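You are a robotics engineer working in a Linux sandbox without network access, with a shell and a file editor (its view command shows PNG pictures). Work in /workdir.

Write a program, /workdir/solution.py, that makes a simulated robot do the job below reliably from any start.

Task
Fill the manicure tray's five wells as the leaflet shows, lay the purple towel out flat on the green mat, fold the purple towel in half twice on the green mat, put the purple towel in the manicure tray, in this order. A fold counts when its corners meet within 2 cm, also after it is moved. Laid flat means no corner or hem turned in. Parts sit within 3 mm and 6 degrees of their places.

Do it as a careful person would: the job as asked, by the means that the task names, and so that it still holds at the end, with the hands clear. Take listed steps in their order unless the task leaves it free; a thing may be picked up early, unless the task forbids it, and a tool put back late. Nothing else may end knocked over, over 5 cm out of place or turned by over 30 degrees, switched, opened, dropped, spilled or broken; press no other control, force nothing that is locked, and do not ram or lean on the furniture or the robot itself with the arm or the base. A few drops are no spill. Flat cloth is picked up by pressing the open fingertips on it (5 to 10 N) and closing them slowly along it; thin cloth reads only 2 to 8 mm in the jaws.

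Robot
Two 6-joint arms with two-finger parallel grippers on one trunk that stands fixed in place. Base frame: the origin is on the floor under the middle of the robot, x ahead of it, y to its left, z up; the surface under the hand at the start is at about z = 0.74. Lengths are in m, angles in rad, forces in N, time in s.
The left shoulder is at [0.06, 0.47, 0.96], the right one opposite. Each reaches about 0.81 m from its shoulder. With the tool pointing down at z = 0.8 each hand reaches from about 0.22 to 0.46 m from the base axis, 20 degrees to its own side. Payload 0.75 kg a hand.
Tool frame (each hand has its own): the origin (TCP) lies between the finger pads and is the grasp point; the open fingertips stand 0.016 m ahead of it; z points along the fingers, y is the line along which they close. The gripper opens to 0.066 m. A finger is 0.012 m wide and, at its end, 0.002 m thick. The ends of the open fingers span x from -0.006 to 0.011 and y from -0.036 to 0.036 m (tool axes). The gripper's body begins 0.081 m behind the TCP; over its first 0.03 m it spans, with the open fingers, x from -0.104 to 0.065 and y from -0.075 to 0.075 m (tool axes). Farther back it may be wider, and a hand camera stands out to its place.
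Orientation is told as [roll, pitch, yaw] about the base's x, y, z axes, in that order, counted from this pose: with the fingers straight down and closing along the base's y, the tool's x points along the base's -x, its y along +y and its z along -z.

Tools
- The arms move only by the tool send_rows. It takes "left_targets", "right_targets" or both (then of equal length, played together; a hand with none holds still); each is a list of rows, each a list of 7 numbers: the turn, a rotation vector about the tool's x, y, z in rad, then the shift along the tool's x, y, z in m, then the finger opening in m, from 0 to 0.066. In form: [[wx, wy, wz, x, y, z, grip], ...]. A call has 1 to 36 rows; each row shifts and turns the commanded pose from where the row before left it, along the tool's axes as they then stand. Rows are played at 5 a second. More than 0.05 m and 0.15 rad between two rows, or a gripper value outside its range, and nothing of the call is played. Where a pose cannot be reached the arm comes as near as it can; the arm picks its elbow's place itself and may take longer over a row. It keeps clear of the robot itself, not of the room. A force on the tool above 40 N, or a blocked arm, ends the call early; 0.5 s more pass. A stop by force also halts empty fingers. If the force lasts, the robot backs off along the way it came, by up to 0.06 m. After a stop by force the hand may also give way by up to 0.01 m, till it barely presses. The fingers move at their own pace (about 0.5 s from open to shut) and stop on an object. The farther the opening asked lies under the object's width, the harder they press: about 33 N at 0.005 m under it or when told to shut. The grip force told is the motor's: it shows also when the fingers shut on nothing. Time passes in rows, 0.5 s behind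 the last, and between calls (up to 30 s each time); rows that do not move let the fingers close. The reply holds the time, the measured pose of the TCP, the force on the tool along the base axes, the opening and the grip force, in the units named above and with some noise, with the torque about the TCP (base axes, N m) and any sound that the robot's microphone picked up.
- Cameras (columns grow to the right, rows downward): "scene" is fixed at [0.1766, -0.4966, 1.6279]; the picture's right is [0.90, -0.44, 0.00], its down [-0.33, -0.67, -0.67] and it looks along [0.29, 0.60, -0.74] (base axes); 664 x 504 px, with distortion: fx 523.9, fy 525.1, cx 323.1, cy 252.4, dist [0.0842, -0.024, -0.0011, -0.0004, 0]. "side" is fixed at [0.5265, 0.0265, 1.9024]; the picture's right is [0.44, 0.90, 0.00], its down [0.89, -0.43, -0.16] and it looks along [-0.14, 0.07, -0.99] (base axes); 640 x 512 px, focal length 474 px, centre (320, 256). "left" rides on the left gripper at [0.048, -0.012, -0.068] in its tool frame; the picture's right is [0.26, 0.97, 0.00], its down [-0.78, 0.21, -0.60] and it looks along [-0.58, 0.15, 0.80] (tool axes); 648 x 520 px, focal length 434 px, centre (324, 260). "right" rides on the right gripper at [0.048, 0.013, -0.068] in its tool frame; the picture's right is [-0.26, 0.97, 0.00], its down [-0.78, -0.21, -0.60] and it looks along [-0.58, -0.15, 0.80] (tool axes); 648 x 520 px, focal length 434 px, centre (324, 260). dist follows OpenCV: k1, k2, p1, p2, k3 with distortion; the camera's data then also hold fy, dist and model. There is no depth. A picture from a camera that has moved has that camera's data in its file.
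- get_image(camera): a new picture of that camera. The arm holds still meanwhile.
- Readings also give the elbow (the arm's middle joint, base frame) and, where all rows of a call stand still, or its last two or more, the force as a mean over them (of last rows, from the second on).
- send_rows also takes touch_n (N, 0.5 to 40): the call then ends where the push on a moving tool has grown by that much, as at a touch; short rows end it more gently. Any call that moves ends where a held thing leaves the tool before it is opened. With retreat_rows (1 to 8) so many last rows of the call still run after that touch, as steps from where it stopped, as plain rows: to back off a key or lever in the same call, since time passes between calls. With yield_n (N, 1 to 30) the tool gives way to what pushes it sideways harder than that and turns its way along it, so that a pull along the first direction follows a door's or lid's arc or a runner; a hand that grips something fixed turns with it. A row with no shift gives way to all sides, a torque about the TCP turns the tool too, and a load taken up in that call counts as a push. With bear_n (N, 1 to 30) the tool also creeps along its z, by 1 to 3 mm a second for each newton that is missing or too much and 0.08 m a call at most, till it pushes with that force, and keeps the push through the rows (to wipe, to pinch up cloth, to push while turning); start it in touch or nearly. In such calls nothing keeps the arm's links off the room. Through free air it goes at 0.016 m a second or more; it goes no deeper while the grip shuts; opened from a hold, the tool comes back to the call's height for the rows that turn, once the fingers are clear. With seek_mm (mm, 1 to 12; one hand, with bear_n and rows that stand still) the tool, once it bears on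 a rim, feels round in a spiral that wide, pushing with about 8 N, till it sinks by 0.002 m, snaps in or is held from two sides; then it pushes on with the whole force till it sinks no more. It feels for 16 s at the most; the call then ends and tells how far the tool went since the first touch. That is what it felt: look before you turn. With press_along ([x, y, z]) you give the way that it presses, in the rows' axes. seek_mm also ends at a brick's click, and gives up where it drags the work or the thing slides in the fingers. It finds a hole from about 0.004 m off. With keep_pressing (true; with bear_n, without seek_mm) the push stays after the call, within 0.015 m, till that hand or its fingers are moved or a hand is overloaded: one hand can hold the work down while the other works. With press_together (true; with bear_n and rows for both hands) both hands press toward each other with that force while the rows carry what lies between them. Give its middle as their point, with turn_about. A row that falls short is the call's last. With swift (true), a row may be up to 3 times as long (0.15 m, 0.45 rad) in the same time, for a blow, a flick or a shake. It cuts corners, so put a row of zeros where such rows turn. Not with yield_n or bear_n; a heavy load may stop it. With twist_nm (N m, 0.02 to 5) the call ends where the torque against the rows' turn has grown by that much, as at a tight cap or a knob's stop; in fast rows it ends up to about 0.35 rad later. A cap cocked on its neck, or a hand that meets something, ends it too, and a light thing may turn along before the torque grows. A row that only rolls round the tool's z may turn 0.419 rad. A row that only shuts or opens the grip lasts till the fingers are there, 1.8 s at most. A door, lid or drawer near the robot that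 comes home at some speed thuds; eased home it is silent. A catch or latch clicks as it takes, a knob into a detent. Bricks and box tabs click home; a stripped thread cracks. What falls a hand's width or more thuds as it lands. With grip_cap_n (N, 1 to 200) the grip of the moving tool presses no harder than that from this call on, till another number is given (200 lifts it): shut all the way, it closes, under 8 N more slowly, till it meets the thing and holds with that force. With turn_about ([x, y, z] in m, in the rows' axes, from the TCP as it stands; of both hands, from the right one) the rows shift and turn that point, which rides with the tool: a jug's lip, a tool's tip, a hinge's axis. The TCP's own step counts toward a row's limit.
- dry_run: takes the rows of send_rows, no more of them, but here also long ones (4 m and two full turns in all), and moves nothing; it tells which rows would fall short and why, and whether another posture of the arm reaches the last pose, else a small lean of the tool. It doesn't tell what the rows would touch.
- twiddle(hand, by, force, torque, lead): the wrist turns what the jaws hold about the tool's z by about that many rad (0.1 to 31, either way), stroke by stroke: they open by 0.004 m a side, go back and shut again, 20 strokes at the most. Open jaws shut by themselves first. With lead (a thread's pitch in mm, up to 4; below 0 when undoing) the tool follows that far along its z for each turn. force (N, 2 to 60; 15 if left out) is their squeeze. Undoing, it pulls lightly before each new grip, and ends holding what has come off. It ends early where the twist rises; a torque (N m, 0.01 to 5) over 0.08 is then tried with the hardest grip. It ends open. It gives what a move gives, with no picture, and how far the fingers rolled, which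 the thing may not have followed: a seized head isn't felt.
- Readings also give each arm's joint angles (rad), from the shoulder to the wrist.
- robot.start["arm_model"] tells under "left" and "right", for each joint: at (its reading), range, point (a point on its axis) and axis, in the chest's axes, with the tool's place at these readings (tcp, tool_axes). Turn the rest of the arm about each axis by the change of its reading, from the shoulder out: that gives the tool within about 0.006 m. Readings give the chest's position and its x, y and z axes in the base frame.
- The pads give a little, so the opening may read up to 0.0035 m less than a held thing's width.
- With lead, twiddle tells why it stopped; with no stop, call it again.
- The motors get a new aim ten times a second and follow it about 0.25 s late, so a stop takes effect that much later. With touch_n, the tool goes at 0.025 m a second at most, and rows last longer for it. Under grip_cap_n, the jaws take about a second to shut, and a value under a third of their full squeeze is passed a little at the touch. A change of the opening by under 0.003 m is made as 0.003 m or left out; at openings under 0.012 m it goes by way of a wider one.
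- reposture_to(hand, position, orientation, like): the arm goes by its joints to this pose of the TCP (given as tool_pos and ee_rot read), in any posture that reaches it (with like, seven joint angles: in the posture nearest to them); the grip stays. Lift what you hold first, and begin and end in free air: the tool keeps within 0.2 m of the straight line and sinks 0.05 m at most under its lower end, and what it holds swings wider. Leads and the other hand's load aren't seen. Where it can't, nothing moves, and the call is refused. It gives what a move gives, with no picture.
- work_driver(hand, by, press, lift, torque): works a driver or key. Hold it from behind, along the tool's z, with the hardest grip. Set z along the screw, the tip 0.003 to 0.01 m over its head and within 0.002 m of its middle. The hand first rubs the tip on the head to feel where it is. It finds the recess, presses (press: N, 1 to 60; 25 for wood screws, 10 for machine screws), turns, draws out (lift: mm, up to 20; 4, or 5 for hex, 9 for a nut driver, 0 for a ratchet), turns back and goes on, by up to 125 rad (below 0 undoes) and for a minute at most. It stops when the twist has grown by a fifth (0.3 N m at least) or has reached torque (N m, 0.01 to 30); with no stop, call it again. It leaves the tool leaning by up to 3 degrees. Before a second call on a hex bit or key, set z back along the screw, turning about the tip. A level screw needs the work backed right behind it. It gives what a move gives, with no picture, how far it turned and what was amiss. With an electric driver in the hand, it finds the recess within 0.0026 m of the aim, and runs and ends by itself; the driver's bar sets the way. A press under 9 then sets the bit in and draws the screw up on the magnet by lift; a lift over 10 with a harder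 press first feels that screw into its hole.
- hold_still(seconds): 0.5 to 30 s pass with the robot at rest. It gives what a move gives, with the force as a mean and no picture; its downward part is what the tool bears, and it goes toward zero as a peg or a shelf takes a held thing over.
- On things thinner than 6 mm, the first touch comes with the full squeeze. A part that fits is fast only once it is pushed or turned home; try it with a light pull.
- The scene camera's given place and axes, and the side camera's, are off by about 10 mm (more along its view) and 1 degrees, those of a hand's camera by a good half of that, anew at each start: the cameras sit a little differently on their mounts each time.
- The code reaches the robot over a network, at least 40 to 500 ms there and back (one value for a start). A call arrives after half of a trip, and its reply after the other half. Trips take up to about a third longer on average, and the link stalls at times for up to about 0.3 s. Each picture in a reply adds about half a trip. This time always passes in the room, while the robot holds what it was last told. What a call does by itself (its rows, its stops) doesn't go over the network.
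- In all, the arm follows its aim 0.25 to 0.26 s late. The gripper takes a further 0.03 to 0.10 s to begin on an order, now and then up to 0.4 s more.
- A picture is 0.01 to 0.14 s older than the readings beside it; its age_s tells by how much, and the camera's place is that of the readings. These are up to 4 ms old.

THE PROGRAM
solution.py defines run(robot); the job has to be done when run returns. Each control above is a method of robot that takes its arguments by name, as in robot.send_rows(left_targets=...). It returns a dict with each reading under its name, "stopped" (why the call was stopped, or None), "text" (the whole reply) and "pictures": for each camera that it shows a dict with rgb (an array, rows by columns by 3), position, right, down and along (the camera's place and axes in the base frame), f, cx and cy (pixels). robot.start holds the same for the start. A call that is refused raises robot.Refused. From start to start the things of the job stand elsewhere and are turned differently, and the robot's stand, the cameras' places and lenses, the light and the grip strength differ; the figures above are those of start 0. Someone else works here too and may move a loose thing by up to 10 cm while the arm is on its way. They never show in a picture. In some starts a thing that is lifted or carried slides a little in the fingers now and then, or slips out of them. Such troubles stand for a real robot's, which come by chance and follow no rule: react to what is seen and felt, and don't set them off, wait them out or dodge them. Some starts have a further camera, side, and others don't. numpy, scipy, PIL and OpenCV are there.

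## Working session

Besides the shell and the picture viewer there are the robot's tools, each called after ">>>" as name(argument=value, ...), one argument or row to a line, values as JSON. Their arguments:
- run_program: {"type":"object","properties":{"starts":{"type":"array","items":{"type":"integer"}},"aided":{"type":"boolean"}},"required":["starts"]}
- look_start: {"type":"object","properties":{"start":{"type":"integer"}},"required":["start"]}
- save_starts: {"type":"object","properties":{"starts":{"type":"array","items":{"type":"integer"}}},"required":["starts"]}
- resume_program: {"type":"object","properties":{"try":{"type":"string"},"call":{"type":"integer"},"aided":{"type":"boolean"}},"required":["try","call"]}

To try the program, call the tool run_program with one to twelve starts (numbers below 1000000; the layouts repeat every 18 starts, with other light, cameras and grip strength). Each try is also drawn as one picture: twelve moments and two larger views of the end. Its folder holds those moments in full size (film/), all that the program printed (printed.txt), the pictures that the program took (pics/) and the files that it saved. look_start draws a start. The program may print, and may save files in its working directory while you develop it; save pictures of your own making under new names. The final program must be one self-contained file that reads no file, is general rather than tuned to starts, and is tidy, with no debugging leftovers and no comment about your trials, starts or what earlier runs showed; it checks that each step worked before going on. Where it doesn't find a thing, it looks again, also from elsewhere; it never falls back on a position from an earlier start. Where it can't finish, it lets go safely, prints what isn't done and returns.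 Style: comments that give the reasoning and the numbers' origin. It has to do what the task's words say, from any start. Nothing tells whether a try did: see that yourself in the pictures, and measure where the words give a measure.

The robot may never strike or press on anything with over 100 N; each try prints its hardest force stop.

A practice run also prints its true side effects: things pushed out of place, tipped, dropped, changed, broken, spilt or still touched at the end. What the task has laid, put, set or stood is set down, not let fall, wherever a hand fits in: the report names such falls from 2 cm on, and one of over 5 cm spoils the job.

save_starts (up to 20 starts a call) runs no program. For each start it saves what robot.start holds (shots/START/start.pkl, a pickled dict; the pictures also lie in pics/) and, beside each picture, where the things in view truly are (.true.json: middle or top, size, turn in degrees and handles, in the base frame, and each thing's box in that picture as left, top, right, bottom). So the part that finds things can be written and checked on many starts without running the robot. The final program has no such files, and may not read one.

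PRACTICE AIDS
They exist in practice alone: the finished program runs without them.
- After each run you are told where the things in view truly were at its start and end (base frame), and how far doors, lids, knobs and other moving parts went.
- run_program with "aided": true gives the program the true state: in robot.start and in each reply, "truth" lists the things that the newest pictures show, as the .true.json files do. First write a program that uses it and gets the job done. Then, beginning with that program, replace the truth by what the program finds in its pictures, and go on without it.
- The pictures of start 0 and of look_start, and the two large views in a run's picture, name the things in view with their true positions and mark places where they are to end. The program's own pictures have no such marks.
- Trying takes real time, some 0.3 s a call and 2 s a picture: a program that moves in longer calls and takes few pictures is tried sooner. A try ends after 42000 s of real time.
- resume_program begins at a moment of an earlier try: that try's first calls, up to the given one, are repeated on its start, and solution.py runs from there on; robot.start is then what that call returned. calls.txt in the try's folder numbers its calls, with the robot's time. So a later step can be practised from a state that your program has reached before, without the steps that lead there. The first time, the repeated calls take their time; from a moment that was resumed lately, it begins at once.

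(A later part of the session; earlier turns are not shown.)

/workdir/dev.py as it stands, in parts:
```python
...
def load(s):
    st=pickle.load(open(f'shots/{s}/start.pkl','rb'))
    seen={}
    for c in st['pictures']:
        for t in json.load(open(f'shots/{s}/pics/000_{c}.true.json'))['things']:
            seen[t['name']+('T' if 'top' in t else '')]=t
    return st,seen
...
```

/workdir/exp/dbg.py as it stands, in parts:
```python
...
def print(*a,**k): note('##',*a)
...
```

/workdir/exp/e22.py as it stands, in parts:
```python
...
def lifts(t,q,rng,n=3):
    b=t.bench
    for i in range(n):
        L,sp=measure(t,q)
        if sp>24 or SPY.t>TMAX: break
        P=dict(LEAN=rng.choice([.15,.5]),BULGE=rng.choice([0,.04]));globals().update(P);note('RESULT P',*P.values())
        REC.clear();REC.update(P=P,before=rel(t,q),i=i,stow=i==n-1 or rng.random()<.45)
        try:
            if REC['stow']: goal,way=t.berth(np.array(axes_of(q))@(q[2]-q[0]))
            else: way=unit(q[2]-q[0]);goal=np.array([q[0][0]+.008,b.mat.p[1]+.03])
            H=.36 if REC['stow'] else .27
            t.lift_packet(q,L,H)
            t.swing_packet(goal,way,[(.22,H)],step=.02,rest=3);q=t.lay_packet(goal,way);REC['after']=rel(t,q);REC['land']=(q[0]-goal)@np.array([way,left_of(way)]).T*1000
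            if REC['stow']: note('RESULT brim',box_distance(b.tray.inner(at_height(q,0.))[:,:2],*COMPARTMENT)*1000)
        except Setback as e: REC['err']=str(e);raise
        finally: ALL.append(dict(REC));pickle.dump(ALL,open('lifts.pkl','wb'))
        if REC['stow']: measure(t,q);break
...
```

```bash
cd /workdir && cat src/i_towel.py
```

```text
# ======================================================================================
# Steps 2 to 4: the towel
# ======================================================================================

INWARD = {side: np.array([0.0, MIRROR[side]]) for side in SHOULDER}   # from each hand towards the other
ATTEMPTS = 14    # cloth never falls the same way twice, so a poor fold is undone and made anew
MEET = 0.0185    # the 2 cm within which the corners have to meet, less the error of measuring
NEAREST = 0.23   # cloth that hangs nearer than this would touch the robot's plinth
# Round the second fold the outer layer has half a circle of one layer's thickness farther to go, so its
# corners fall short of the inner ones. Jaws that close SLANT radians askew for the first fold shift the
# layers by a third of that, which shares the shortfall out between the strip's two ends.
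SHORTFALL, SLANT = 3 * LAYER, 0.2
SHIFT, ENDZ, DIP, LEAN, BULGE = 0.0, 0.02, 0.0, 0.5, 0.0


def round_about(point, radius):
    return point[:2] + radius * circle(12)


def axes_of(corners):
    """The directions away from the robot and to the left, of corners that run anticlockwise from the near right."""
    along = unit(corners[2] + corners[3] - corners[0] - corners[1])
    return -left_of(along), along


class Towel:
    """Lays the towel out, folds it twice and puts it in the tray."""

    def __init__(self, bench):
        self.bench, self.rig, self.hands = bench, bench.rig, Hands(bench)
        self.last_seen = bench.mat.p if bench.heap is None else bench.heap.data.mean(axis=0)
        self.open_ground = np.array([max(bench.mat.p[0] - 0.085, 0.43), 0.0])   # both hands reach it, and the edge is far
        bench.heap = None

    def run(self):
        for _ in range(ATTEMPTS):
            try:
                self.put_down()
                strip = self.fold_lengthwise(self.lay_flat())
                self.stow(self.draw_near(self.fold_across(strip)))
                return
            except Setback as setback:
                print(f"towel: {setback}")
        raise Failure("the towel could not be folded neatly and put in the tray")

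    def put_down(self):
        """Lower whatever is held to the mat and let go of it."""
        hands = self.hands
        empty = [side for side in SHOULDER if side not in hands.holding or self.rig.width(side) < NO_CLOTH]
        if empty:
            hands.let_go({side: np.zeros(2) for side in empty})
            self.bench.travel({side: self.bench.hub(side) for side in empty})
        if hands.holding:
            nips = {side: np.maximum(hands.nip(side), [0, -1, MAT_Z + 0.36]) for side in hands.holding}
            middle = np.mean(list(nips.values()), axis=0)
            self.last_seen = np.array([self.bench.mat.p[0] - 0.04, 0.03, middle[2]])
            spots = {side: self.last_seen + 0.9 * (nip - middle) for side, nip in nips.items()}
            hands.carry({side: [nips[side], spot, at_height(spot, MAT_Z + 0.04)] for side, spot in spots.items()})
            hands.let_go({side: np.zeros(2) for side in spots})

    def see(self, spots, distance=0.4, z=MAT_Z + LAYER / 2):
        """The towel's footprint, looked for among the spots first, with all its rim seen twice if may be."""
        views = []
        for _ in range(4):
            views += self.hands.glance(spots, views, distance)
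            try:
                shape = Footprint(views, z)
            except Setback:
                views = self.bench.sweep()
                shape = Footprint(views, z)
            spots = shape.rim()
            if np.min(sum(view.shows(view.project(at_height(spots, z))) for view in views)) >= 2:
                break
        self.last_seen = shape.middle
        return shape

    def see_end(self, point, radius, z=MAT_Z + LAYER / 2):
        """The footprint round a point where the towel lies while a hand holds up the rest of it."""
        views = []
        for _ in range(2):
            views += self.hands.glance(round_about(point, radius), views, 0.28)
        return Footprint(views, z)

    # ---- laying out ----

    def lay_flat(self):
        """Drape the towel by a long hem until it is seen to lie flat on the mat. Returns its corners."""
        shape, drapes = self.see(round_about(self.last_seen, 0.17)), 0
        for _ in range(8):
            if self.lies_flat(shape):
                return shape.quad()
            hem = self.free_hem(shape) if shape.area > 0.7 * TOWEL.prod() and drapes < 3 else None
            if hem is None:
                shape, drapes = self.open_out(shape), 0
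                hem = self.free_hem(shape)
            if hem is not None:
                shape, drapes = self.spread(*hem), drapes + 1
        raise Setback("it would not lie flat")

    def lies_flat(self, shape):
        """A turned-in hem makes a side short, and a turned-in corner leaves the place bare where the hems meet."""
        corners = shape.quad()
        sides = norm(corners - np.roll(corners, -1, axis=0))
        return (shape.area > 0.96 * TOWEL.prod() and np.all(np.abs(sides - np.tile(TOWEL, 2)) < 0.012)
                and cdist(corners, shape.outline).min(axis=1).max() < 0.012
                and np.all(np.abs(self.bench.mat.inner(at_height(corners, 0.0))[:, :2]) < LANDMARKS["mat"][:2] / 2)
                and all(plan is not NO_PINCH for plan in self.ridge_plans(corners).values()))

    def free_hem(self, shape):
        """(pinch plans, span, face) for the best long hem that lies free from corner to corner, or None."""
        best = (np.inf, None)
        for right, left in itertools.permutations([corner for corner in shape.corners() if corner[2] < 2.4], 2):
            length = norm(left[0] - right[0])
            if left[0][1] - right[0][1] < 0.12 or not TOWEL[1] - 0.07 < length < TOWEL[1] + 0.025:
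                continue
            share = shape.hem_share(right[0], left[0])
            # Lifted by this hem, the side that is up now faces the way in which the cloth lies from it.
            face = 0.0 if (shape.middle - right[0]) @ left_of(left[0] - right[0]) < 0 else np.pi
            # The far edge of a towel that lies double is a fold and no hem.
            if share > 0.6 and (face == 0 or shape.area > 0.7 * TOWEL.prod()):
                plans = {side: self.hands.pinch_plan(side, *corner[:2], slack=0.7, ending=face)
                         for side, corner in (("left", left), ("right", right))}
                cost = (0.3 * sum(plan.cost for plan in plans.values()) - 2 * share + 20 * abs(length - TOWEL[1])
                        + max(left[2], 1.9) + max(right[2], 1.9) + 0.1 * face)
                if cost < best[0]:
                    best = (cost, (plans, min(length, TOWEL[1]) - 0.024, face))
        return best[1]

    def spread(self, plans, span, face):
        """Lift the towel by the ends of a long hem and drape it over the mat."""
        mat = self.bench.mat.p
        far = min(mat[0] + TOWEL[0] / 2, 0.685)   # the right arm reaches no corner beyond that
        middle = np.array([far - TOWEL[0] / 2, mat[1] - 0.01])
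        self.hands.pinch(plans)
        self.drape(span, TOWEL[0] - HELD, [far - 0.022, middle[1]], {side: face for side in SHOULDER})
        self.hands.let_go({side: unit([1.0, 0.0] - 0.5 * INWARD[side]) for side in SHOULDER})
        return self.see(middle + 0.75 * TOWEL * circle(4), 0.45)

    def drape(self, span, drop, end, faces):
        """Hang the cloth, `drop` long, between the hands and draw it over the table's front edge up to `end`.

        The edge strokes it smooth, and its free parts trail towards the robot.
        """
        def carry(*stops, **options):
            self.hands.carry({side: [at_height([x, end[1]] - INWARD[side] * (span - slack) / 2, MAT_Z + z)
                                     for x, z, slack in stops] for side in SHOULDER},
                             faces, {side: 0.55 * INWARD[side] for side in SHOULDER}, **options)

        front = self.bench.mat.p[0] + TABLE_FRONT
        before = max(front - 0.03, NEAREST)
        slack = max(0.02, span - norm(self.hands.nip("left") - self.hands.nip("right")))
        carry((front + 0.15, 0.2, slack), (front + 0.13, drop + 0.07, 0.02))
        carry((before, drop + 0.05, 0.0), rest=2)
        self.hands.spy("stretched", SHOULDER)
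        shares = np.array([0.2, 0.4, 0.6, 0.75, 0.88])
        radii = drop - 0.05 + shares * (end[0] - front - drop + 0.05)
        carry((before, drop - 0.05, 0.0), *zip(front + radii * np.sin(shares * np.pi / 2), radii * np.cos(shares * np.pi / 2),
                                               0 * shares), (end[0], 0.02, 0.0), step=0.018)
        self.hands.spy("draped", SHOULDER)

    def open_out(self, shape):
        """Turn a heap into two overlapping triangles, the upper one with a free long hem.

        However the towel is held, its lowest point is a corner; and held by a corner, its
        lowest point is the opposite one. Draped by those two, it folds along its diagonal.
        """
        hands = self.hands
        grips = [(side, hands.pinch_plan(side, point, inward, 2, slack=1.2), angle)
                 for point, inward, angle in shape.corners() for side in SHOULDER]
        if not grips:
            raise Setback("no place to take hold of it was found")
        side, plan, _ = min(grips, key=lambda grip: grip[1].cost + abs(grip[2] - 1.6) + np.random.uniform(0, 0.3))
        hands.pinch({side: plan})
        if norm(shape.middle - self.bench.tray.p[:2]) < 0.2:   # straight up, so as not to drag it over the bottles
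            hands.carry({side: [at_height(shape.middle, MAT_Z + z) for z in (0.17, 0.4)]})
        for _ in range(6):
            length = self.hang(side)
            self.take_lowest_corner(side, length)
            if length > norm(TOWEL) - 0.05:
                break
            hands.carry({side: [at_height(hands.nip(side)[:2] - 0.25 * length * INWARD[side], MAT_Z + 0.04)]},
                        leans={side: 0.5 * INWARD[side]})
            hands.let_go({side: -INWARD[side]})
            side = OTHER[side]
        else:
            raise Setback("it would not hang by one corner")
        drop = TOWEL.prod() / norm(TOWEL)
        end = np.array([self.bench.mat.p[0] + 0.06, 0.04])
        self.drape(length - HELD - 0.025, drop, end, self.facing_each_other())
        hands.let_go({side: -INWARD[side] for side in SHOULDER})
        return self.see(end + [[0, -0.25], [0, 0.25], [-drop, -0.1], [-drop, 0.1]], 0.45)

    def facing_each_other(self):
        """Faces that put a finger of each holding hand, whichever needs less of the wrist, towards the other hand."""
        return {side: -np.copysign(np.pi / 2, offset) for side, offset in self.hands.holding.items()}

    def hang(self, side):
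        """Let the towel hang free from one hand, and see with the other how far down it reaches."""
        hands, bench, other = self.hands, self.bench, OTHER[side]
        top = at_height(self.open_ground - 0.03 * INWARD[side], MAT_Z + norm(TOWEL) + 0.05)
        bench.travel({other: bench.hub(other)})
        hands.carry({side: [top + (hands.nip(side) - top) * [0.7, 0.7, 0.55], top]}, self.facing_each_other(), step=0.03)
        views = []
        for x, y in ((0.27, 0.36), (0.5, 0.3)):
            post = np.array([x, y * MIRROR[side], TRAVEL_Z])
            bench.travel({other: hands.pose_at(other, post, heading(top - post), 0.55 * unit((top - post)[:2]))}, rest=1)
            views.append(self.rig.look(other))
        views += bench.fixed_views()
        column = Grid(top - 0.14, top + 0.14, 0.008).xy.reshape(-1, 2)
        points = np.vstack([at_height(column, z) for z in np.arange(MAT_Z + 0.01, top[2] - 0.15, 0.008)])
        points = points[painted_share(views, [view.paint("purple") for view in views], points) > 0.9]
        if not len(points):
            raise Setback("it is not seen to hang from the hand")
        # The very tip is too thin and dark to show.
        return min(self.rig.tool(side).outer(NIP)[2] - points[:, 2].min() + 0.015, norm(TOWEL) - HELD)

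    def take_lowest_corner(self, side, length):
        """Trail the hanging towel so that its lowest corner comes to lie flat, and pinch that with the other hand."""
        hands, way, spot = self.hands, INWARD[side], self.open_ground
        stops = ((0.09, length), (-0.03, length - 0.05), (-0.12, length - 0.11), (-0.45 * length, 0.55 * length))
        hands.carry({side: [at_height(spot + y * way, MAT_Z + z) for y, z in stops]}, self.facing_each_other(),
                    {side: 0.4 * way}, step=0.022)
        corners = [corner for corner in self.see_end(spot, 0.1).corners()
                   if norm(corner[0] - spot) < 0.2 and corner[0][0] > self.bench.mat.p[0] + TABLE_FRONT + 0.04]
        if not corners:
            raise Setback("its lowest corner is not to be seen")
        point, inward, _ = max(corners, key=lambda corner: norm(corner[0] - hands.nip(side)[:2]) - 0.03 * max(corner[2], 1.8))
        hands.pinch({OTHER[side]: hands.pinch_plan(OTHER[side], point, inward, slack=1.2)})

    # ---- folding ----

    def ridge_plans(self, corners):
        """Pinches just inside the middles of the short hems."""
        away, along = axes_of(corners)
        middles = {"right": corners[:2].mean(axis=0), "left": corners[2:].mean(axis=0)}
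        return {side: self.hands.ridge_plan(side, middle + MIRROR[side] * 0.022 * along + SHIFT * away, towards(heading(away) - SLANT))
                for side, middle in middles.items()}

    def fold_lengthwise(self, corners):
        """Lift the towel by its middle line, so that it hangs double, and lay it down so. Returns the strip."""
        def carry(stops, lean, **options):
            hands.carry({side: [at_height([max(x, NEAREST), end[1]] - INWARD[side] * span / 2, MAT_Z + z) for x, z in stops]
                         for side in SHOULDER}, {side: -SLANT for side in SHOULDER},
                        {side: 0.3 * INWARD[side] + [lean, 0.0] for side in SHOULDER}, **options)

        hands, mat = self.hands, self.bench.mat.p
        end = np.array([max(mat[0] - 0.025, 0.46), mat[1] + 0.015])
        hands.pinch(self.ridge_plans(corners))
        span = norm(hands.nip("left") - hands.nip("right")) - 0.003
        carry([(corners[:, 0].mean(), 0.16), (end[0] - 0.24, 0.175)], 0.0, step=0.02, rest=2)
        hands.spy("hung", SHOULDER)
        # The hems touch down on a shallow slope, so that both of them trail and neither is tucked under.
        carry([(end[0] - 0.21 - 2 * DIP, 0.135 - DIP), (end[0] - 0.13, 0.1), (end[0] - 0.06, 0.06), (end[0], ENDZ)], -0.5, step=0.012)
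        hands.let_go({side: np.array([1.0, 0.0]) for side in SHOULDER})
        strip = self.see(end + [[-0.14, -0.2], [0, -0.2], [0, 0.2], [-0.14, 0.2]], 0.36, MAT_Z + 1.5 * LAYER)
        return strip.oblong(TOWEL * [0.5, 1], 0.025)   # the pinches leave bulges in the fold

    def fold_across(self, corners):
        """Bring the strip's left end over onto its right one. Returns the packet."""
        def carry(*stops):
            for x, share, z, lean in stops:
                hands.carry({side: [at_height(end + x * away + share * length * along, MAT_Z + z)]},
                            {side: heading(-along)}, {side: lean * along}, step=0.014)

        hands, side = self.hands, "left"
        away, along = axes_of(corners)
        hands.pinch({side: hands.pinch_plan(side, corners[3] + 0.053 * away, -along, 2, 0.1)})
        inset = 0.05 * away + 0.05 * along
        end = corners[0] + inset
        length = norm(end - hands.nip(side)[:2])
        carry((0, 0.93, 0.06, 0.3), (0.003, 0.8, 0.09, 0.6), (0.01, 0.6, 0.12, 0.6), (0.015, 0.45, 0.15, 0.5),
              (0.015, 0.33, 0.165, 0.4))
        hands.spy("high", [side])
        end = self.see_end(corners[0] + 0.03 * (away + along), 0.06, MAT_Z + 2 * LAYER).corner_near(corners[0], away, along)
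        end = end + inset
        self.bench.travel({OTHER[side]: self.bench.hub(OTHER[side])})
        carry((0.012, 0.17, 0.13, 0.2), (0.006, 0.06, 0.08, 0), (0, 0.015, 0.05, 0))
        hands.settle({side: at_height(end, MAT_Z + 0.024)})
        hands.let_go({side: -along})
        return self.see_packet(end + 0.025 * away + 0.05 * along)

    def draw_near(self, corners):
        """Slide the packet along the mat to where the left arm is stiff enough to pinch all four layers."""
        start = corners.mean(axis=0) + [0.0, 0.015]
        end = np.array([min(start[0], 0.47), self.bench.mat.p[1] + 0.14])
        self.hands.slide("left", start, end, 0.016)
        return self.see_packet(end - [0.0, 0.02])

    def see_packet(self, middle):
        """The corners of the twice folded towel's outline. A layer that has slipped away shows in it."""
        return self.see(round_about(middle, 0.12), 0.28, MAT_Z + 2 * LAYER).oblong(TOWEL / 2, 0.012)

    def loose_corners(self, corners):
        """Where the towel's own four corners lie, near the first corner of the packet's outline; the bottom one last."""
        bench, views = self.bench, []
        foot, inward = bench.ground(corners[0]), unit(corners[2] - corners[0])
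        frame = Pose(foot + UP * 3 * LAYER, turn_z(heading(axes_of(corners)[0])))
        for side, tool in (self.hands.close_posts("left", frame.p, inward)
                           + self.hands.low_posts(foot + at_height(0.012 * inward, 0.003), inward)):
            bench.travel({side: tool, OTHER[side]: bench.hub(OTHER[side])}, MAT_Z + 0.14, rest=1)
            views.append(self.rig.look(side))
        bench.register(views)
        found, bottom = find_corners(views[:3], frame), bottom_corner(views, frame, bench.ground)
        upper = found[found[:, 2] > -2 * LAYER]
        upper = upper[np.argsort(upper @ [0.7, 0.7, 1.0]), :2]
        # Top and bottom share the shortfall. If half of that is missing, the top corner was overlooked.
        if len(upper) < 2 or upper[-1, 1] + bottom[1] - 2 * upper[:-1, 1].min() < SHORTFALL / 2:
            raise Setback("its corners cannot be made out")
        return frame.outer(at_height(np.vstack([upper, bottom]), 0.0))[:, :2]

    # ---- putting away ----

    def berth(self, size):
        """Where in the tray the packet's loose corners are to lie, and the direction of its diagonal from there."""
        tray = self.bench.tray
        middle = tray.outer(at_height(np.mean(COMPARTMENT, axis=0), 0.0))[:2]
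        axes = tray.R[:2, :2] * np.sign(tray.R[:2, :2] @ size @ outward("left", middle)[:2])   # loose corners nearest
        # Most of the spare room goes to their side, so that they can be seen over the brim.
        return middle + axes @ (0.35 * (np.ptp(COMPARTMENT, axis=0) - size) - size / 2), unit(axes @ size)

    def lift_packet(self, corners, loose, height):
        """Lift the packet by its four loose corners, which keeps them together, until it hangs."""
        way, middle = unit(corners[2] - corners[0]), (loose.mean(axis=0) + loose[-1]) / 2
        corner = middle + way * ((loose - middle) @ way).min()
        plan = self.hands.pinch_plan("left", corner + 0.01 * way, way, 4, 0.25)
        if plan is not NO_PINCH:
            plan = plan._replace(shut=plan.shut.shifted(at_height(0.008 * plan.across, 0.0)))
        self.hands.pinch({"left": plan})
        self.swing_packet(corner, way, [(0.105, 0.12)], step=0.018)
        # Half way up, a layer that was missed still lies where it was. One that drops out later takes 1 to 2 mm with it.
        width, bared = self.rig.width("left"), at_height(round_about(corner + 0.04 * way, 0.008), MAT_Z + LAYER)
        for view in self.hands.glance(round_about(corner + 0.04 * way, 0.05), [], 0.28):
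            if painted_share([view], [view.paint("purple")], bared, 1).mean() > 0.5:
                raise Setback("its bottom layer was left behind")
        self.bench.travel({"right": self.bench.hub("right")})
        self.swing_packet(corner, way, [(0.175, 0.2), (0.235, 0.265), (0.235, height)], step=0.018)
        if self.rig.width("left") < width - 0.001:
            raise Setback("one of its layers has slipped out of the fingers")

    def swing_packet(self, corner, way, stops, lean=0.0, **options):
        """Carry the held corners through stops that are given as distance from a place along a way, and height."""
        self.hands.carry({"left": [at_height(corner + ahead * way - left_of(way) * (lean != 0) * BULGE * np.interp(z, [0.02, 0.12, 0.22], [0, 1, 0]), MAT_Z + z) for ahead, z in stops]},
                         {"left": heading(way)}, {"left": lean * way}, **options)

    def lay_packet(self, corner, way):
        """Trail the hanging packet down so that its loose corners come to lie at a place. Returns it, those first."""
        self.swing_packet(corner, way, [(0.22, 0.22), (0.175, 0.18), (0.115, 0.125), (0.06, 0.068)], LEAN, step=0.012)
        self.hands.settle({"left": self.bench.ground(corner + 0.034 * way) + UP * 0.022})
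        self.hands.let_go({"left": -0.6 * way})
        corners = self.see_packet(corner + 0.125 * way)
        return np.roll(corners, -np.argmin(corners @ way), axis=0)

    def stow(self, corners):
        bench = self.bench
        loose = self.loose_corners(corners)
        if pdist(loose).max() > MEET:
            raise Setback("its corners do not meet")
        if not bench.tray_in_place(self.hands.glance(round_about(bench.tray.p, 0.16), [], 0.4)):
            bench.sweep()
            bench.places = {part: bench.tray @ part.well for part in PARTS}
        goal, way = self.berth(np.array(axes_of(corners)) @ (corners[2] - corners[0]))
        self.lift_packet(corners, loose, 0.36)   # so it hangs clear of the bottles
        self.swing_packet(goal, way, [(0.22, 0.36)], step=0.02, rest=3)
        if not bench.tray_in_place([self.rig.look("left")] + bench.fixed_views()):
            raise Setback("the tray is no longer where it was")
        corners = self.lay_packet(goal, way)
        if box_distance(bench.tray.inner(at_height(corners, 0.0))[:, :2], *COMPARTMENT).max() > 0.015:
            raise Setback("it hangs over the tray's brim")
        if pdist(self.loose_corners(corners)).max() > MEET:
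            raise Setback("its corners have come apart in the tray")
```

```bash
cd /workdir && sed -i 's/BULGE=rng.choice(\[0,.04\])/BULGE=rng.choice([0,.015])/; s/LEAN=rng.choice(\[.15,.5\])/LEAN=rng.choice([.25,.5])/' exp/e22.py && python3 - <<'E'
import json,glob
for s in range(18):
    f=glob.glob(f'shots/{s}/pics/*scene*.true.json')
    if not f: f=glob.glob(f'shots/{s}/**/*scene*.true.json',recursive=True)
    d=json.load(open(f[0]))
    th=d if isinstance(d,list) else d.get('things',d)
    for t in (th if isinstance(th,list) else th.values()):
        if 'mat' in str(t.get('name','')) and 'green' in str(t.get('name','')): print(s,{k:t[k] for k in t if k in('middle','top')})
E
cat exp/dbg.py; nproc
```

```text
0 {'top': [0.461, 0.17, 0.743]}
1 {'top': [0.511, 0.12, 0.743]}
2 {'top': [0.561, 0.07, 0.743]}
3 {'top': [0.561, 0.07, 0.743]}
4 {'top': [0.511, 0.12, 0.743]}
5 {'top': [0.511, 0.12, 0.743]}
6 {'top': [0.461, 0.07, 0.743]}
7 {'top': [0.461, 0.07, 0.743]}
8 {'top': [0.511, 0.12, 0.743]}
9 {'top': [0.511, 0.07, 0.743]}
10 {'top': [0.511, 0.12, 0.743]}
11 {'top': [0.561, 0.07, 0.743]}
12 {'top': [0.511, 0.12, 0.743]}
13 {'top': [0.461, 0.07, 0.743]}
14 {'top': [0.561, 0.07, 0.743]}
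15 {'top': [0.461, 0.07, 0.743]}
16 {'top': [0.511, 0.07, 0.743]}
17 {'top': [0.461, 0.07, 0.743]}

# ---- development only ----
import pickle, time, traceback
np.set_printoptions(precision=1, suppress=True, linewidth=200)
LOG=[]; TRUTH={}; T0=time.time()
def T_up(r):
    for t in r.get('truth') or []: TRUTH[t['name']+('T' if 'top' in t else '')]=t
class Spy:
    def __init__(s,robot): s._r=robot; s.start=robot.start; s.Refused=robot.Refused; s.n=0; s.t=0; T_up(robot.start)
    def __getattr__(s,name):
        def f(**kw):
            s.n+=1; r=getattr(s._r,name)(**kw); T_up(r); s.t=r.get('t',s.t)
            if name=='get_image': s.pic=r['pictures'][kw['camera']]
            ex={k:r[k] for k in r if k not in s.start and 'allow' not in k and 'mean' not in k and k not in('taken','truth','stops so far')}
            if ex or r['stopped']: note('!!',name,r['stopped'],ex)
            return r
        return f
SPY=None
import builtins
NOTES=[]
def note(*a): NOTES.append(' '.join(map(str,(f'[{SPY.n} {SPY.t:.0f}s v{len(LOG)}]',)+a)))
def print(*a,**k): note('##',*a)
_look=Rig.look
def look(self,camera,picture=None):
    v=_look(self,camera,picture); p=dict(picture or SPY.pic)
    p['rgb']=cv2.imencode('.jpg',p['rgb'],[cv2.IMWRITE_JPEG_QUALITY,93,cv2.IMWRITE_JPEG_SAMPLING_FACTOR,cv2.IMWRITE_JPEG_SAMPLING_FACTOR_444])[1]
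    v.idx=len(LOG); e=dict(n=SPY.n,cam=camera,pic=p,truth=dict(TRUTH),x=self.cal.x.copy(),slot=self.cal.slot,tools={k:(self.tool(k).p,self.tool(k).R,self.width(k)) for k in SHOULDER})
    LOG.append(e); v.entry=e; LIVE.add(v)
    return v
import weakref
LIVE=weakref.WeakSet()
cv2.setNumThreads(1)
View.__del__=lambda v:hasattr(v,"entry") and freeze(v)
def freeze(v): v.entry.update(pose=(v.pose.p,v.pose.R),gains=v.gains,hidden=np.packbits(v.hidden),joints=v.joints)
Rig.look=look
def dump():
    for v in LIVE: freeze(v)
    pickle.dump(LOG,open('log.pkl','wb'))
def spied(f):
    def run(robot):
        global SPY
        SPY=Spy(robot)
        try: f(SPY)
        except Exception: note(traceback.format_exc()[-900:]);builtins.print(traceback.format_exc()[-200:])
        dump(); note('end real',round(time.time()-T0),'cpu',round(time.process_time()),'MB',__import__('resource').getrusage(0).ru_maxrss//1000);open('notes.txt','w').write('\n'.join(NOTES)+'\n');builtins.print(NOTES[-1])
    return run
NM=dict(zip(PARTS,['remover bottle','nail buffer block','cuticle cream jar','red polish bottle','pink polish bottle']))
def true_pose(b,part):
    if NM[part] not in TRUTH: return None
    W=b.mat@Pose(at_height(TRUTH['green matT']['top'],.74),np.eye(3)).inv();t=TRUTH[NM[part]]
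    return W@Pose(t['centre'],turn_z(np.radians(t['yaw']-90))),t['tilt']
def vs_truth(b,part,pose):
    t=true_pose(b,part)
    if t is None: return ''
    return 'err',(pose.outer(UP*part.height/2)-t[0].p)*1000,'yaw %.0f'%np.degrees(wrap(heading(pose.R[:,0])-heading(t[0].R[:,0]),np.pi/2 if part.square else 2*np.pi)),'tilt %.0f/%s'%(np.degrees(np.arccos(min(1,pose.R[2,2]))),t[1])
def hook(cls,name,after=None,before=None):
    f=getattr(cls,name)
    def g(self,*a,**k):
        if before: before(self,*a)
        r=f(self,*a,**k)
        if after: after(self,r,*a)
        return r
    setattr(cls,name,g)
_fp=fit_part;LAST=[0]
def fit_part(views,part,guesses,modes):
    pose,c=_fp(views,part,guesses,modes);LAST[0]=round(float(c),2)
    for v in views: v.entry['fit']=(PARTS.index(part),pose.p,pose.R,c,guesses[0].p,guesses[0].R,np.array(modes))
    return pose,c
hook(Filling,'locate',lambda s,r,p:note('locate',p.name,r.p*1000,LAST,*vs_truth(s.bench,p,r)))
hook(Filling,'plan',lambda s,r,*a:note('plan',r[0],'lean',LEANS[r[1][1]],r[2].p*1000))
hook(Filling,'expect',lambda s,r,k,*a:note('expect',LAST,'miss',s.rig.miss(k)*1000))
hook(Filling,'measure_hold',lambda s,r,k,*a:note('hold',LAST,'w %.1f'%(s.rig.width(k)*1000),s.bench.loads[k][1].p*1000,'miss',s.rig.miss(k)*1000,*vs_truth(s.bench,s.bench.loads[k][0],r)))
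hook(Filling,'release',before=lambda s,k,p:note('release miss',s.rig.miss(k)*1000,'tray',s.rig.cal.x[s.rig.cal.slot['tray']]*1000))
hook(Bench,'sweep',before=lambda s:note('sweep'))
def _mv(s,r,paths,step=0.03,*a):
    if step<=0.01 and VERB: note('   miss',*[s.miss(k)*1000 for k in paths])
VERB=[1]
hook(Rig,'follow',_mv)
def _tr(s,r,views):
    W=s.mat@Pose(at_height(TRUTH['green matT']['top'],.74),np.eye(3)).inv() if TRUTH else None
    for v in views: v.entry['x']=s.cal.x.copy()
    if W and VERB:
        t=W.inv()@s.tray;tt=TRUTH['manicure tray'];note('   reg',r,'tray err',(t.p-tt['centre'])[:2]*1000,'%.1f'%(np.degrees(heading(t.R[:,0]))-tt['yaw']),tt['centre'])
hook(Bench,'register',_tr)
import os,glob
def _enc(o):
    if isinstance(o,Pose): return ('P',o.p,o.R)
    if isinstance(o,Part): return ('Q',PARTS.index(o))
    if isinstance(o,dict): return ('D',[(_enc(k),_enc(v)) for k,v in o.items()])
    return ('V',o)
def _dec(o):
    return Pose(o[1],o[2]) if o[0]=='P' else PARTS[o[1]] if o[0]=='Q' else {_dec(k):_dec(v) for k,v in o[1]} if o[0]=='D' else o[1]
def ckpt(b,tag,**extra):
    g=b.rig
    d=dict(tag=tag,t=SPY.t,q=np.r_[g.reply['left_joint angles'],g.reply['right_joint angles']],cal=_enc(vars(g.cal)),places=_enc(b.places),extra=_enc(extra),truth=dict(TRUTH),reply={k:v for k,v in g.reply.items() if k!='pictures'},
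           rig=_enc({k:v for k,v in vars(g).items() if k not in('robot','reply','cal')}))
    pickle.dump(d,open(f'ckpt_{SPY.n}.pkl','wb'));note('CKPT',tag)
def restore(robot):
    s=robot.start;best=None
    C=[pickle.load(open(f,'rb')) for f in glob.glob('/workdir/runs/*/ckpt_*.pkl')] if not EMB else pickle.loads(__import__('base64').b64decode(EMB))
    q=np.r_[s['left_joint angles'],s['right_joint angles']] if 'left_joint angles' in s else None
    d=min(C,key=lambda d:abs(d['t']-s['t'])*.01+(0 if q is None else norm(d['q']-q)))
    note('restored',d['tag'],d['t'],s['t'],None if q is None else norm(d['q']-q))
    g=Rig.__new__(Rig);vars(g).update(_dec(d['rig']));g.robot=robot;g.reply=d['reply'];g.cal=Calibration.__new__(Calibration);vars(g.cal).update(_dec(d['cal']))
    g.adrift|=set(SHOULDER)
    b=Bench(g);b.places=_dec(d['places']);TRUTH.update({**d['truth'],**TRUTH})
    return b,d['tag'],_dec(d['extra'])
EMB=None
def tw():
    t=TRUTH.get('purple towel')
    return '' if not t else ' '.join(','.join('%d'%round(x*1000-(740 if i==2 else 0)) for i,x in enumerate(c)) for c in t['own_corners'])+' open %s top %d'%(t['lies_open'],t['top_z']*1000-740)
SPYPICS=[1]
def _spy(s,tag,sides):
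    if SPYPICS:
        for k in sides: s.rig.look(k)
    note('  ',tag,*['%s w%.1f f%.0f miss%s F%s'%(k[0],s.rig.width(k)*1000,s.rig.reply[k+'_finger_force'],s.rig.miss(k)[3:]*1000,s.rig.reply[k+'_contact_force']) for k in sides],tw())
Hands.spy=_spy
def _fpr(s,r,views,*a):
    for v in views: v.entry['pts']=[(at_height(s.outline[::2],MAT_Z+.002),(0,255,255))]
    note('footprint %.4f'%s.area,*['%d,%d:%d'%(*(c[0]*1000),np.degrees(c[2])) for c in s.corners()[:7]],'|',tw())
hook(Footprint,'__init__',_fpr)
hook(Towel,'hang',lambda s,r,k:note('hang',k,'L %.3f'%r,'nip',s.rig.tool(k).outer(NIP)*1000-[0,0,740],tw()))
hook(Towel,'free_hem',lambda s,r,f:note('free_hem',r and ({k:p.wide.p*1000 for k,p in r[0].items()},r[1:])))
hook(Towel,'lies_flat',lambda s,r,f:note('flat?',r,*(f.quad()*1000),cdist(f.quad(),f.outline).min(1)*1000))
_fc=find_corners
def find_corners(views,frame):
    r=_fc(views,frame);note('corners',*[','.join('%d'%round(x) for x in (p+[0,0,frame.p[2]-.74])*1000) for p in r])
    for v in views: v.entry.update(insp=((frame.p[:2],towards(heading(frame.R[:,0])+.85)),frame.p[2]))
    return r
hook(Towel,'loose_corners',lambda s,r,c:note('RESULT      measured %.1f'%(pdist(r).max()*1000)))
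hook(Footprint,'oblong',before=lambda s,z,p:note('oblong',norm(s.quad()-np.roll(s.quad(),-1,0))*1000,'gap',np.percentile(hull_gap(s.outline,s.quad()),[0,100])*1000))
hook(Bench,'tray_in_place',lambda s,r,v:r or note('tray NOT in place'))
for _n in ('fold_lengthwise','fold_across','draw_near','stow'):
    hook(Towel,_n,before=lambda s,q,*a,_n=_n:(note('quad',*(q*1000)),ckpt(s.bench,_n,q=(q,*a) if a else q)))
hook(Towel,'open_out',before=lambda s,f:ckpt(s.bench,'open_out',at=f.middle))
hook(Towel,'spread',before=lambda s,*a:ckpt(s.bench,'spread',at=s.last_seen))
def _spy(s,tag,sides):
    if tag in SPYPICS:
        for k in sides: s.rig.look(k)
    note('  ',tag,*['%s w%.1f nip%s miss%s'%(k[0],s.rig.width(k)*1000,(s.rig.tool(k).outer(NIP)*1000-[0,0,740]).round().astype(int),(s.rig.miss(k)[3:]*1000).round().astype(int)) for k in sides],tw() if tag in SPYPICS else '')
Hands.spy=_spy
SPYPICS=['up','laid','high','draped']

def truthc(b):
    W=b.mat@Pose(at_height(TRUTH['green matT']['top'],.74),np.eye(3)).inv()
    return W.outer(np.array(TRUTH['purple towel']['own_corners']))
ORDER=[None]
def result(t,tag,q=None):
    if 'purple towel' not in TRUTH: return
    C=truthc(t.bench)*1000
    if tag=='fold1':
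        F=ORDER[0]; o=np.argsort(F[:,1]); r,l=o[:2],o[2:]
        r=r[np.argsort(-F[r,0])]; l=l[np.argsort(F[l,0])]; ORDER.append(np.r_[r,l]); TRUTH['order']=ORDER[-1]
    C=C[TRUTH['order']]
    ax=np.array(axes_of(q))
    if norm(q[1]-q[0])>norm(q[3]-q[0]): ax=ax[::-1]
    D=(C[:,:2]-np.array(q[0])*1000)@ax.T
    f=lambda v:','.join('%d'%round(x) for x in v)
    note('RESULT',tag,'A',f(D[0]-D[1]),'B',f(D[3]-D[2]),*(['B-A',f((D[2]+D[3]-D[0]-D[1])/2),'SPREAD %.0f'%cdist(D,D).max()] if tag!='fold1' else []),'|',*[f(np.r_[d,c[2]-740]) for d,c in zip(D,C)],'|',*[f((p-q[0])@ax.T*1000) for p in q[1:]],'turn %.0f'%np.degrees(heading(ax[0])))
hook(Towel,'fold_lengthwise',lambda s,r,q:result(s,'fold1',r),lambda s,q:TRUTH and ORDER.__setitem__(0,truthc(s.bench)))
hook(Towel,'fold_across',lambda s,r,q:result(s,'fold2',r))
hook(Towel,'lay_packet',lambda s,r,c,w:result(s,'stow' if c[1]>.3 else 'even',r))
def _hand(s,q):
    if 'purple towel' in TRUTH:
        C=truthc(s.bench);note('RESULT hand %+d'%np.sign(np.cross(C[1]-C[0],C[2]-C[1])[2]))
hook(Towel,'fold_lengthwise',before=_hand)
hook(Towel,'swing_packet',lambda s,r,*a:note('   w %.1f'%(s.rig.width('left')*1000)))
ATTEMPTS=4

_bc=bottom_corner;INSP=[]
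def bottom_corner(views,frame,ground):
    b=ground.__self__
    if 'order' in TRUTH: INSP.append(dict(v=[v.idx for v in views],frame=(frame.p,frame.R),T=frame.inner(truthc(b)[TRUTH['order']]),x=b.cal.x.copy(),slot=b.cal.slot));pickle.dump(INSP,open('insp.pkl','wb'))
    r=_bc(views,frame,ground);note('bottom',r*1000,'views',*['%s%d/%d'%(v.camera[0],np.degrees(heading(-frame.inner(v.pose.p))),np.degrees(np.arcsin(unit(frame.inner(v.pose.p)+[0,0,.018])[2]))) for v in views]);return r
2
```

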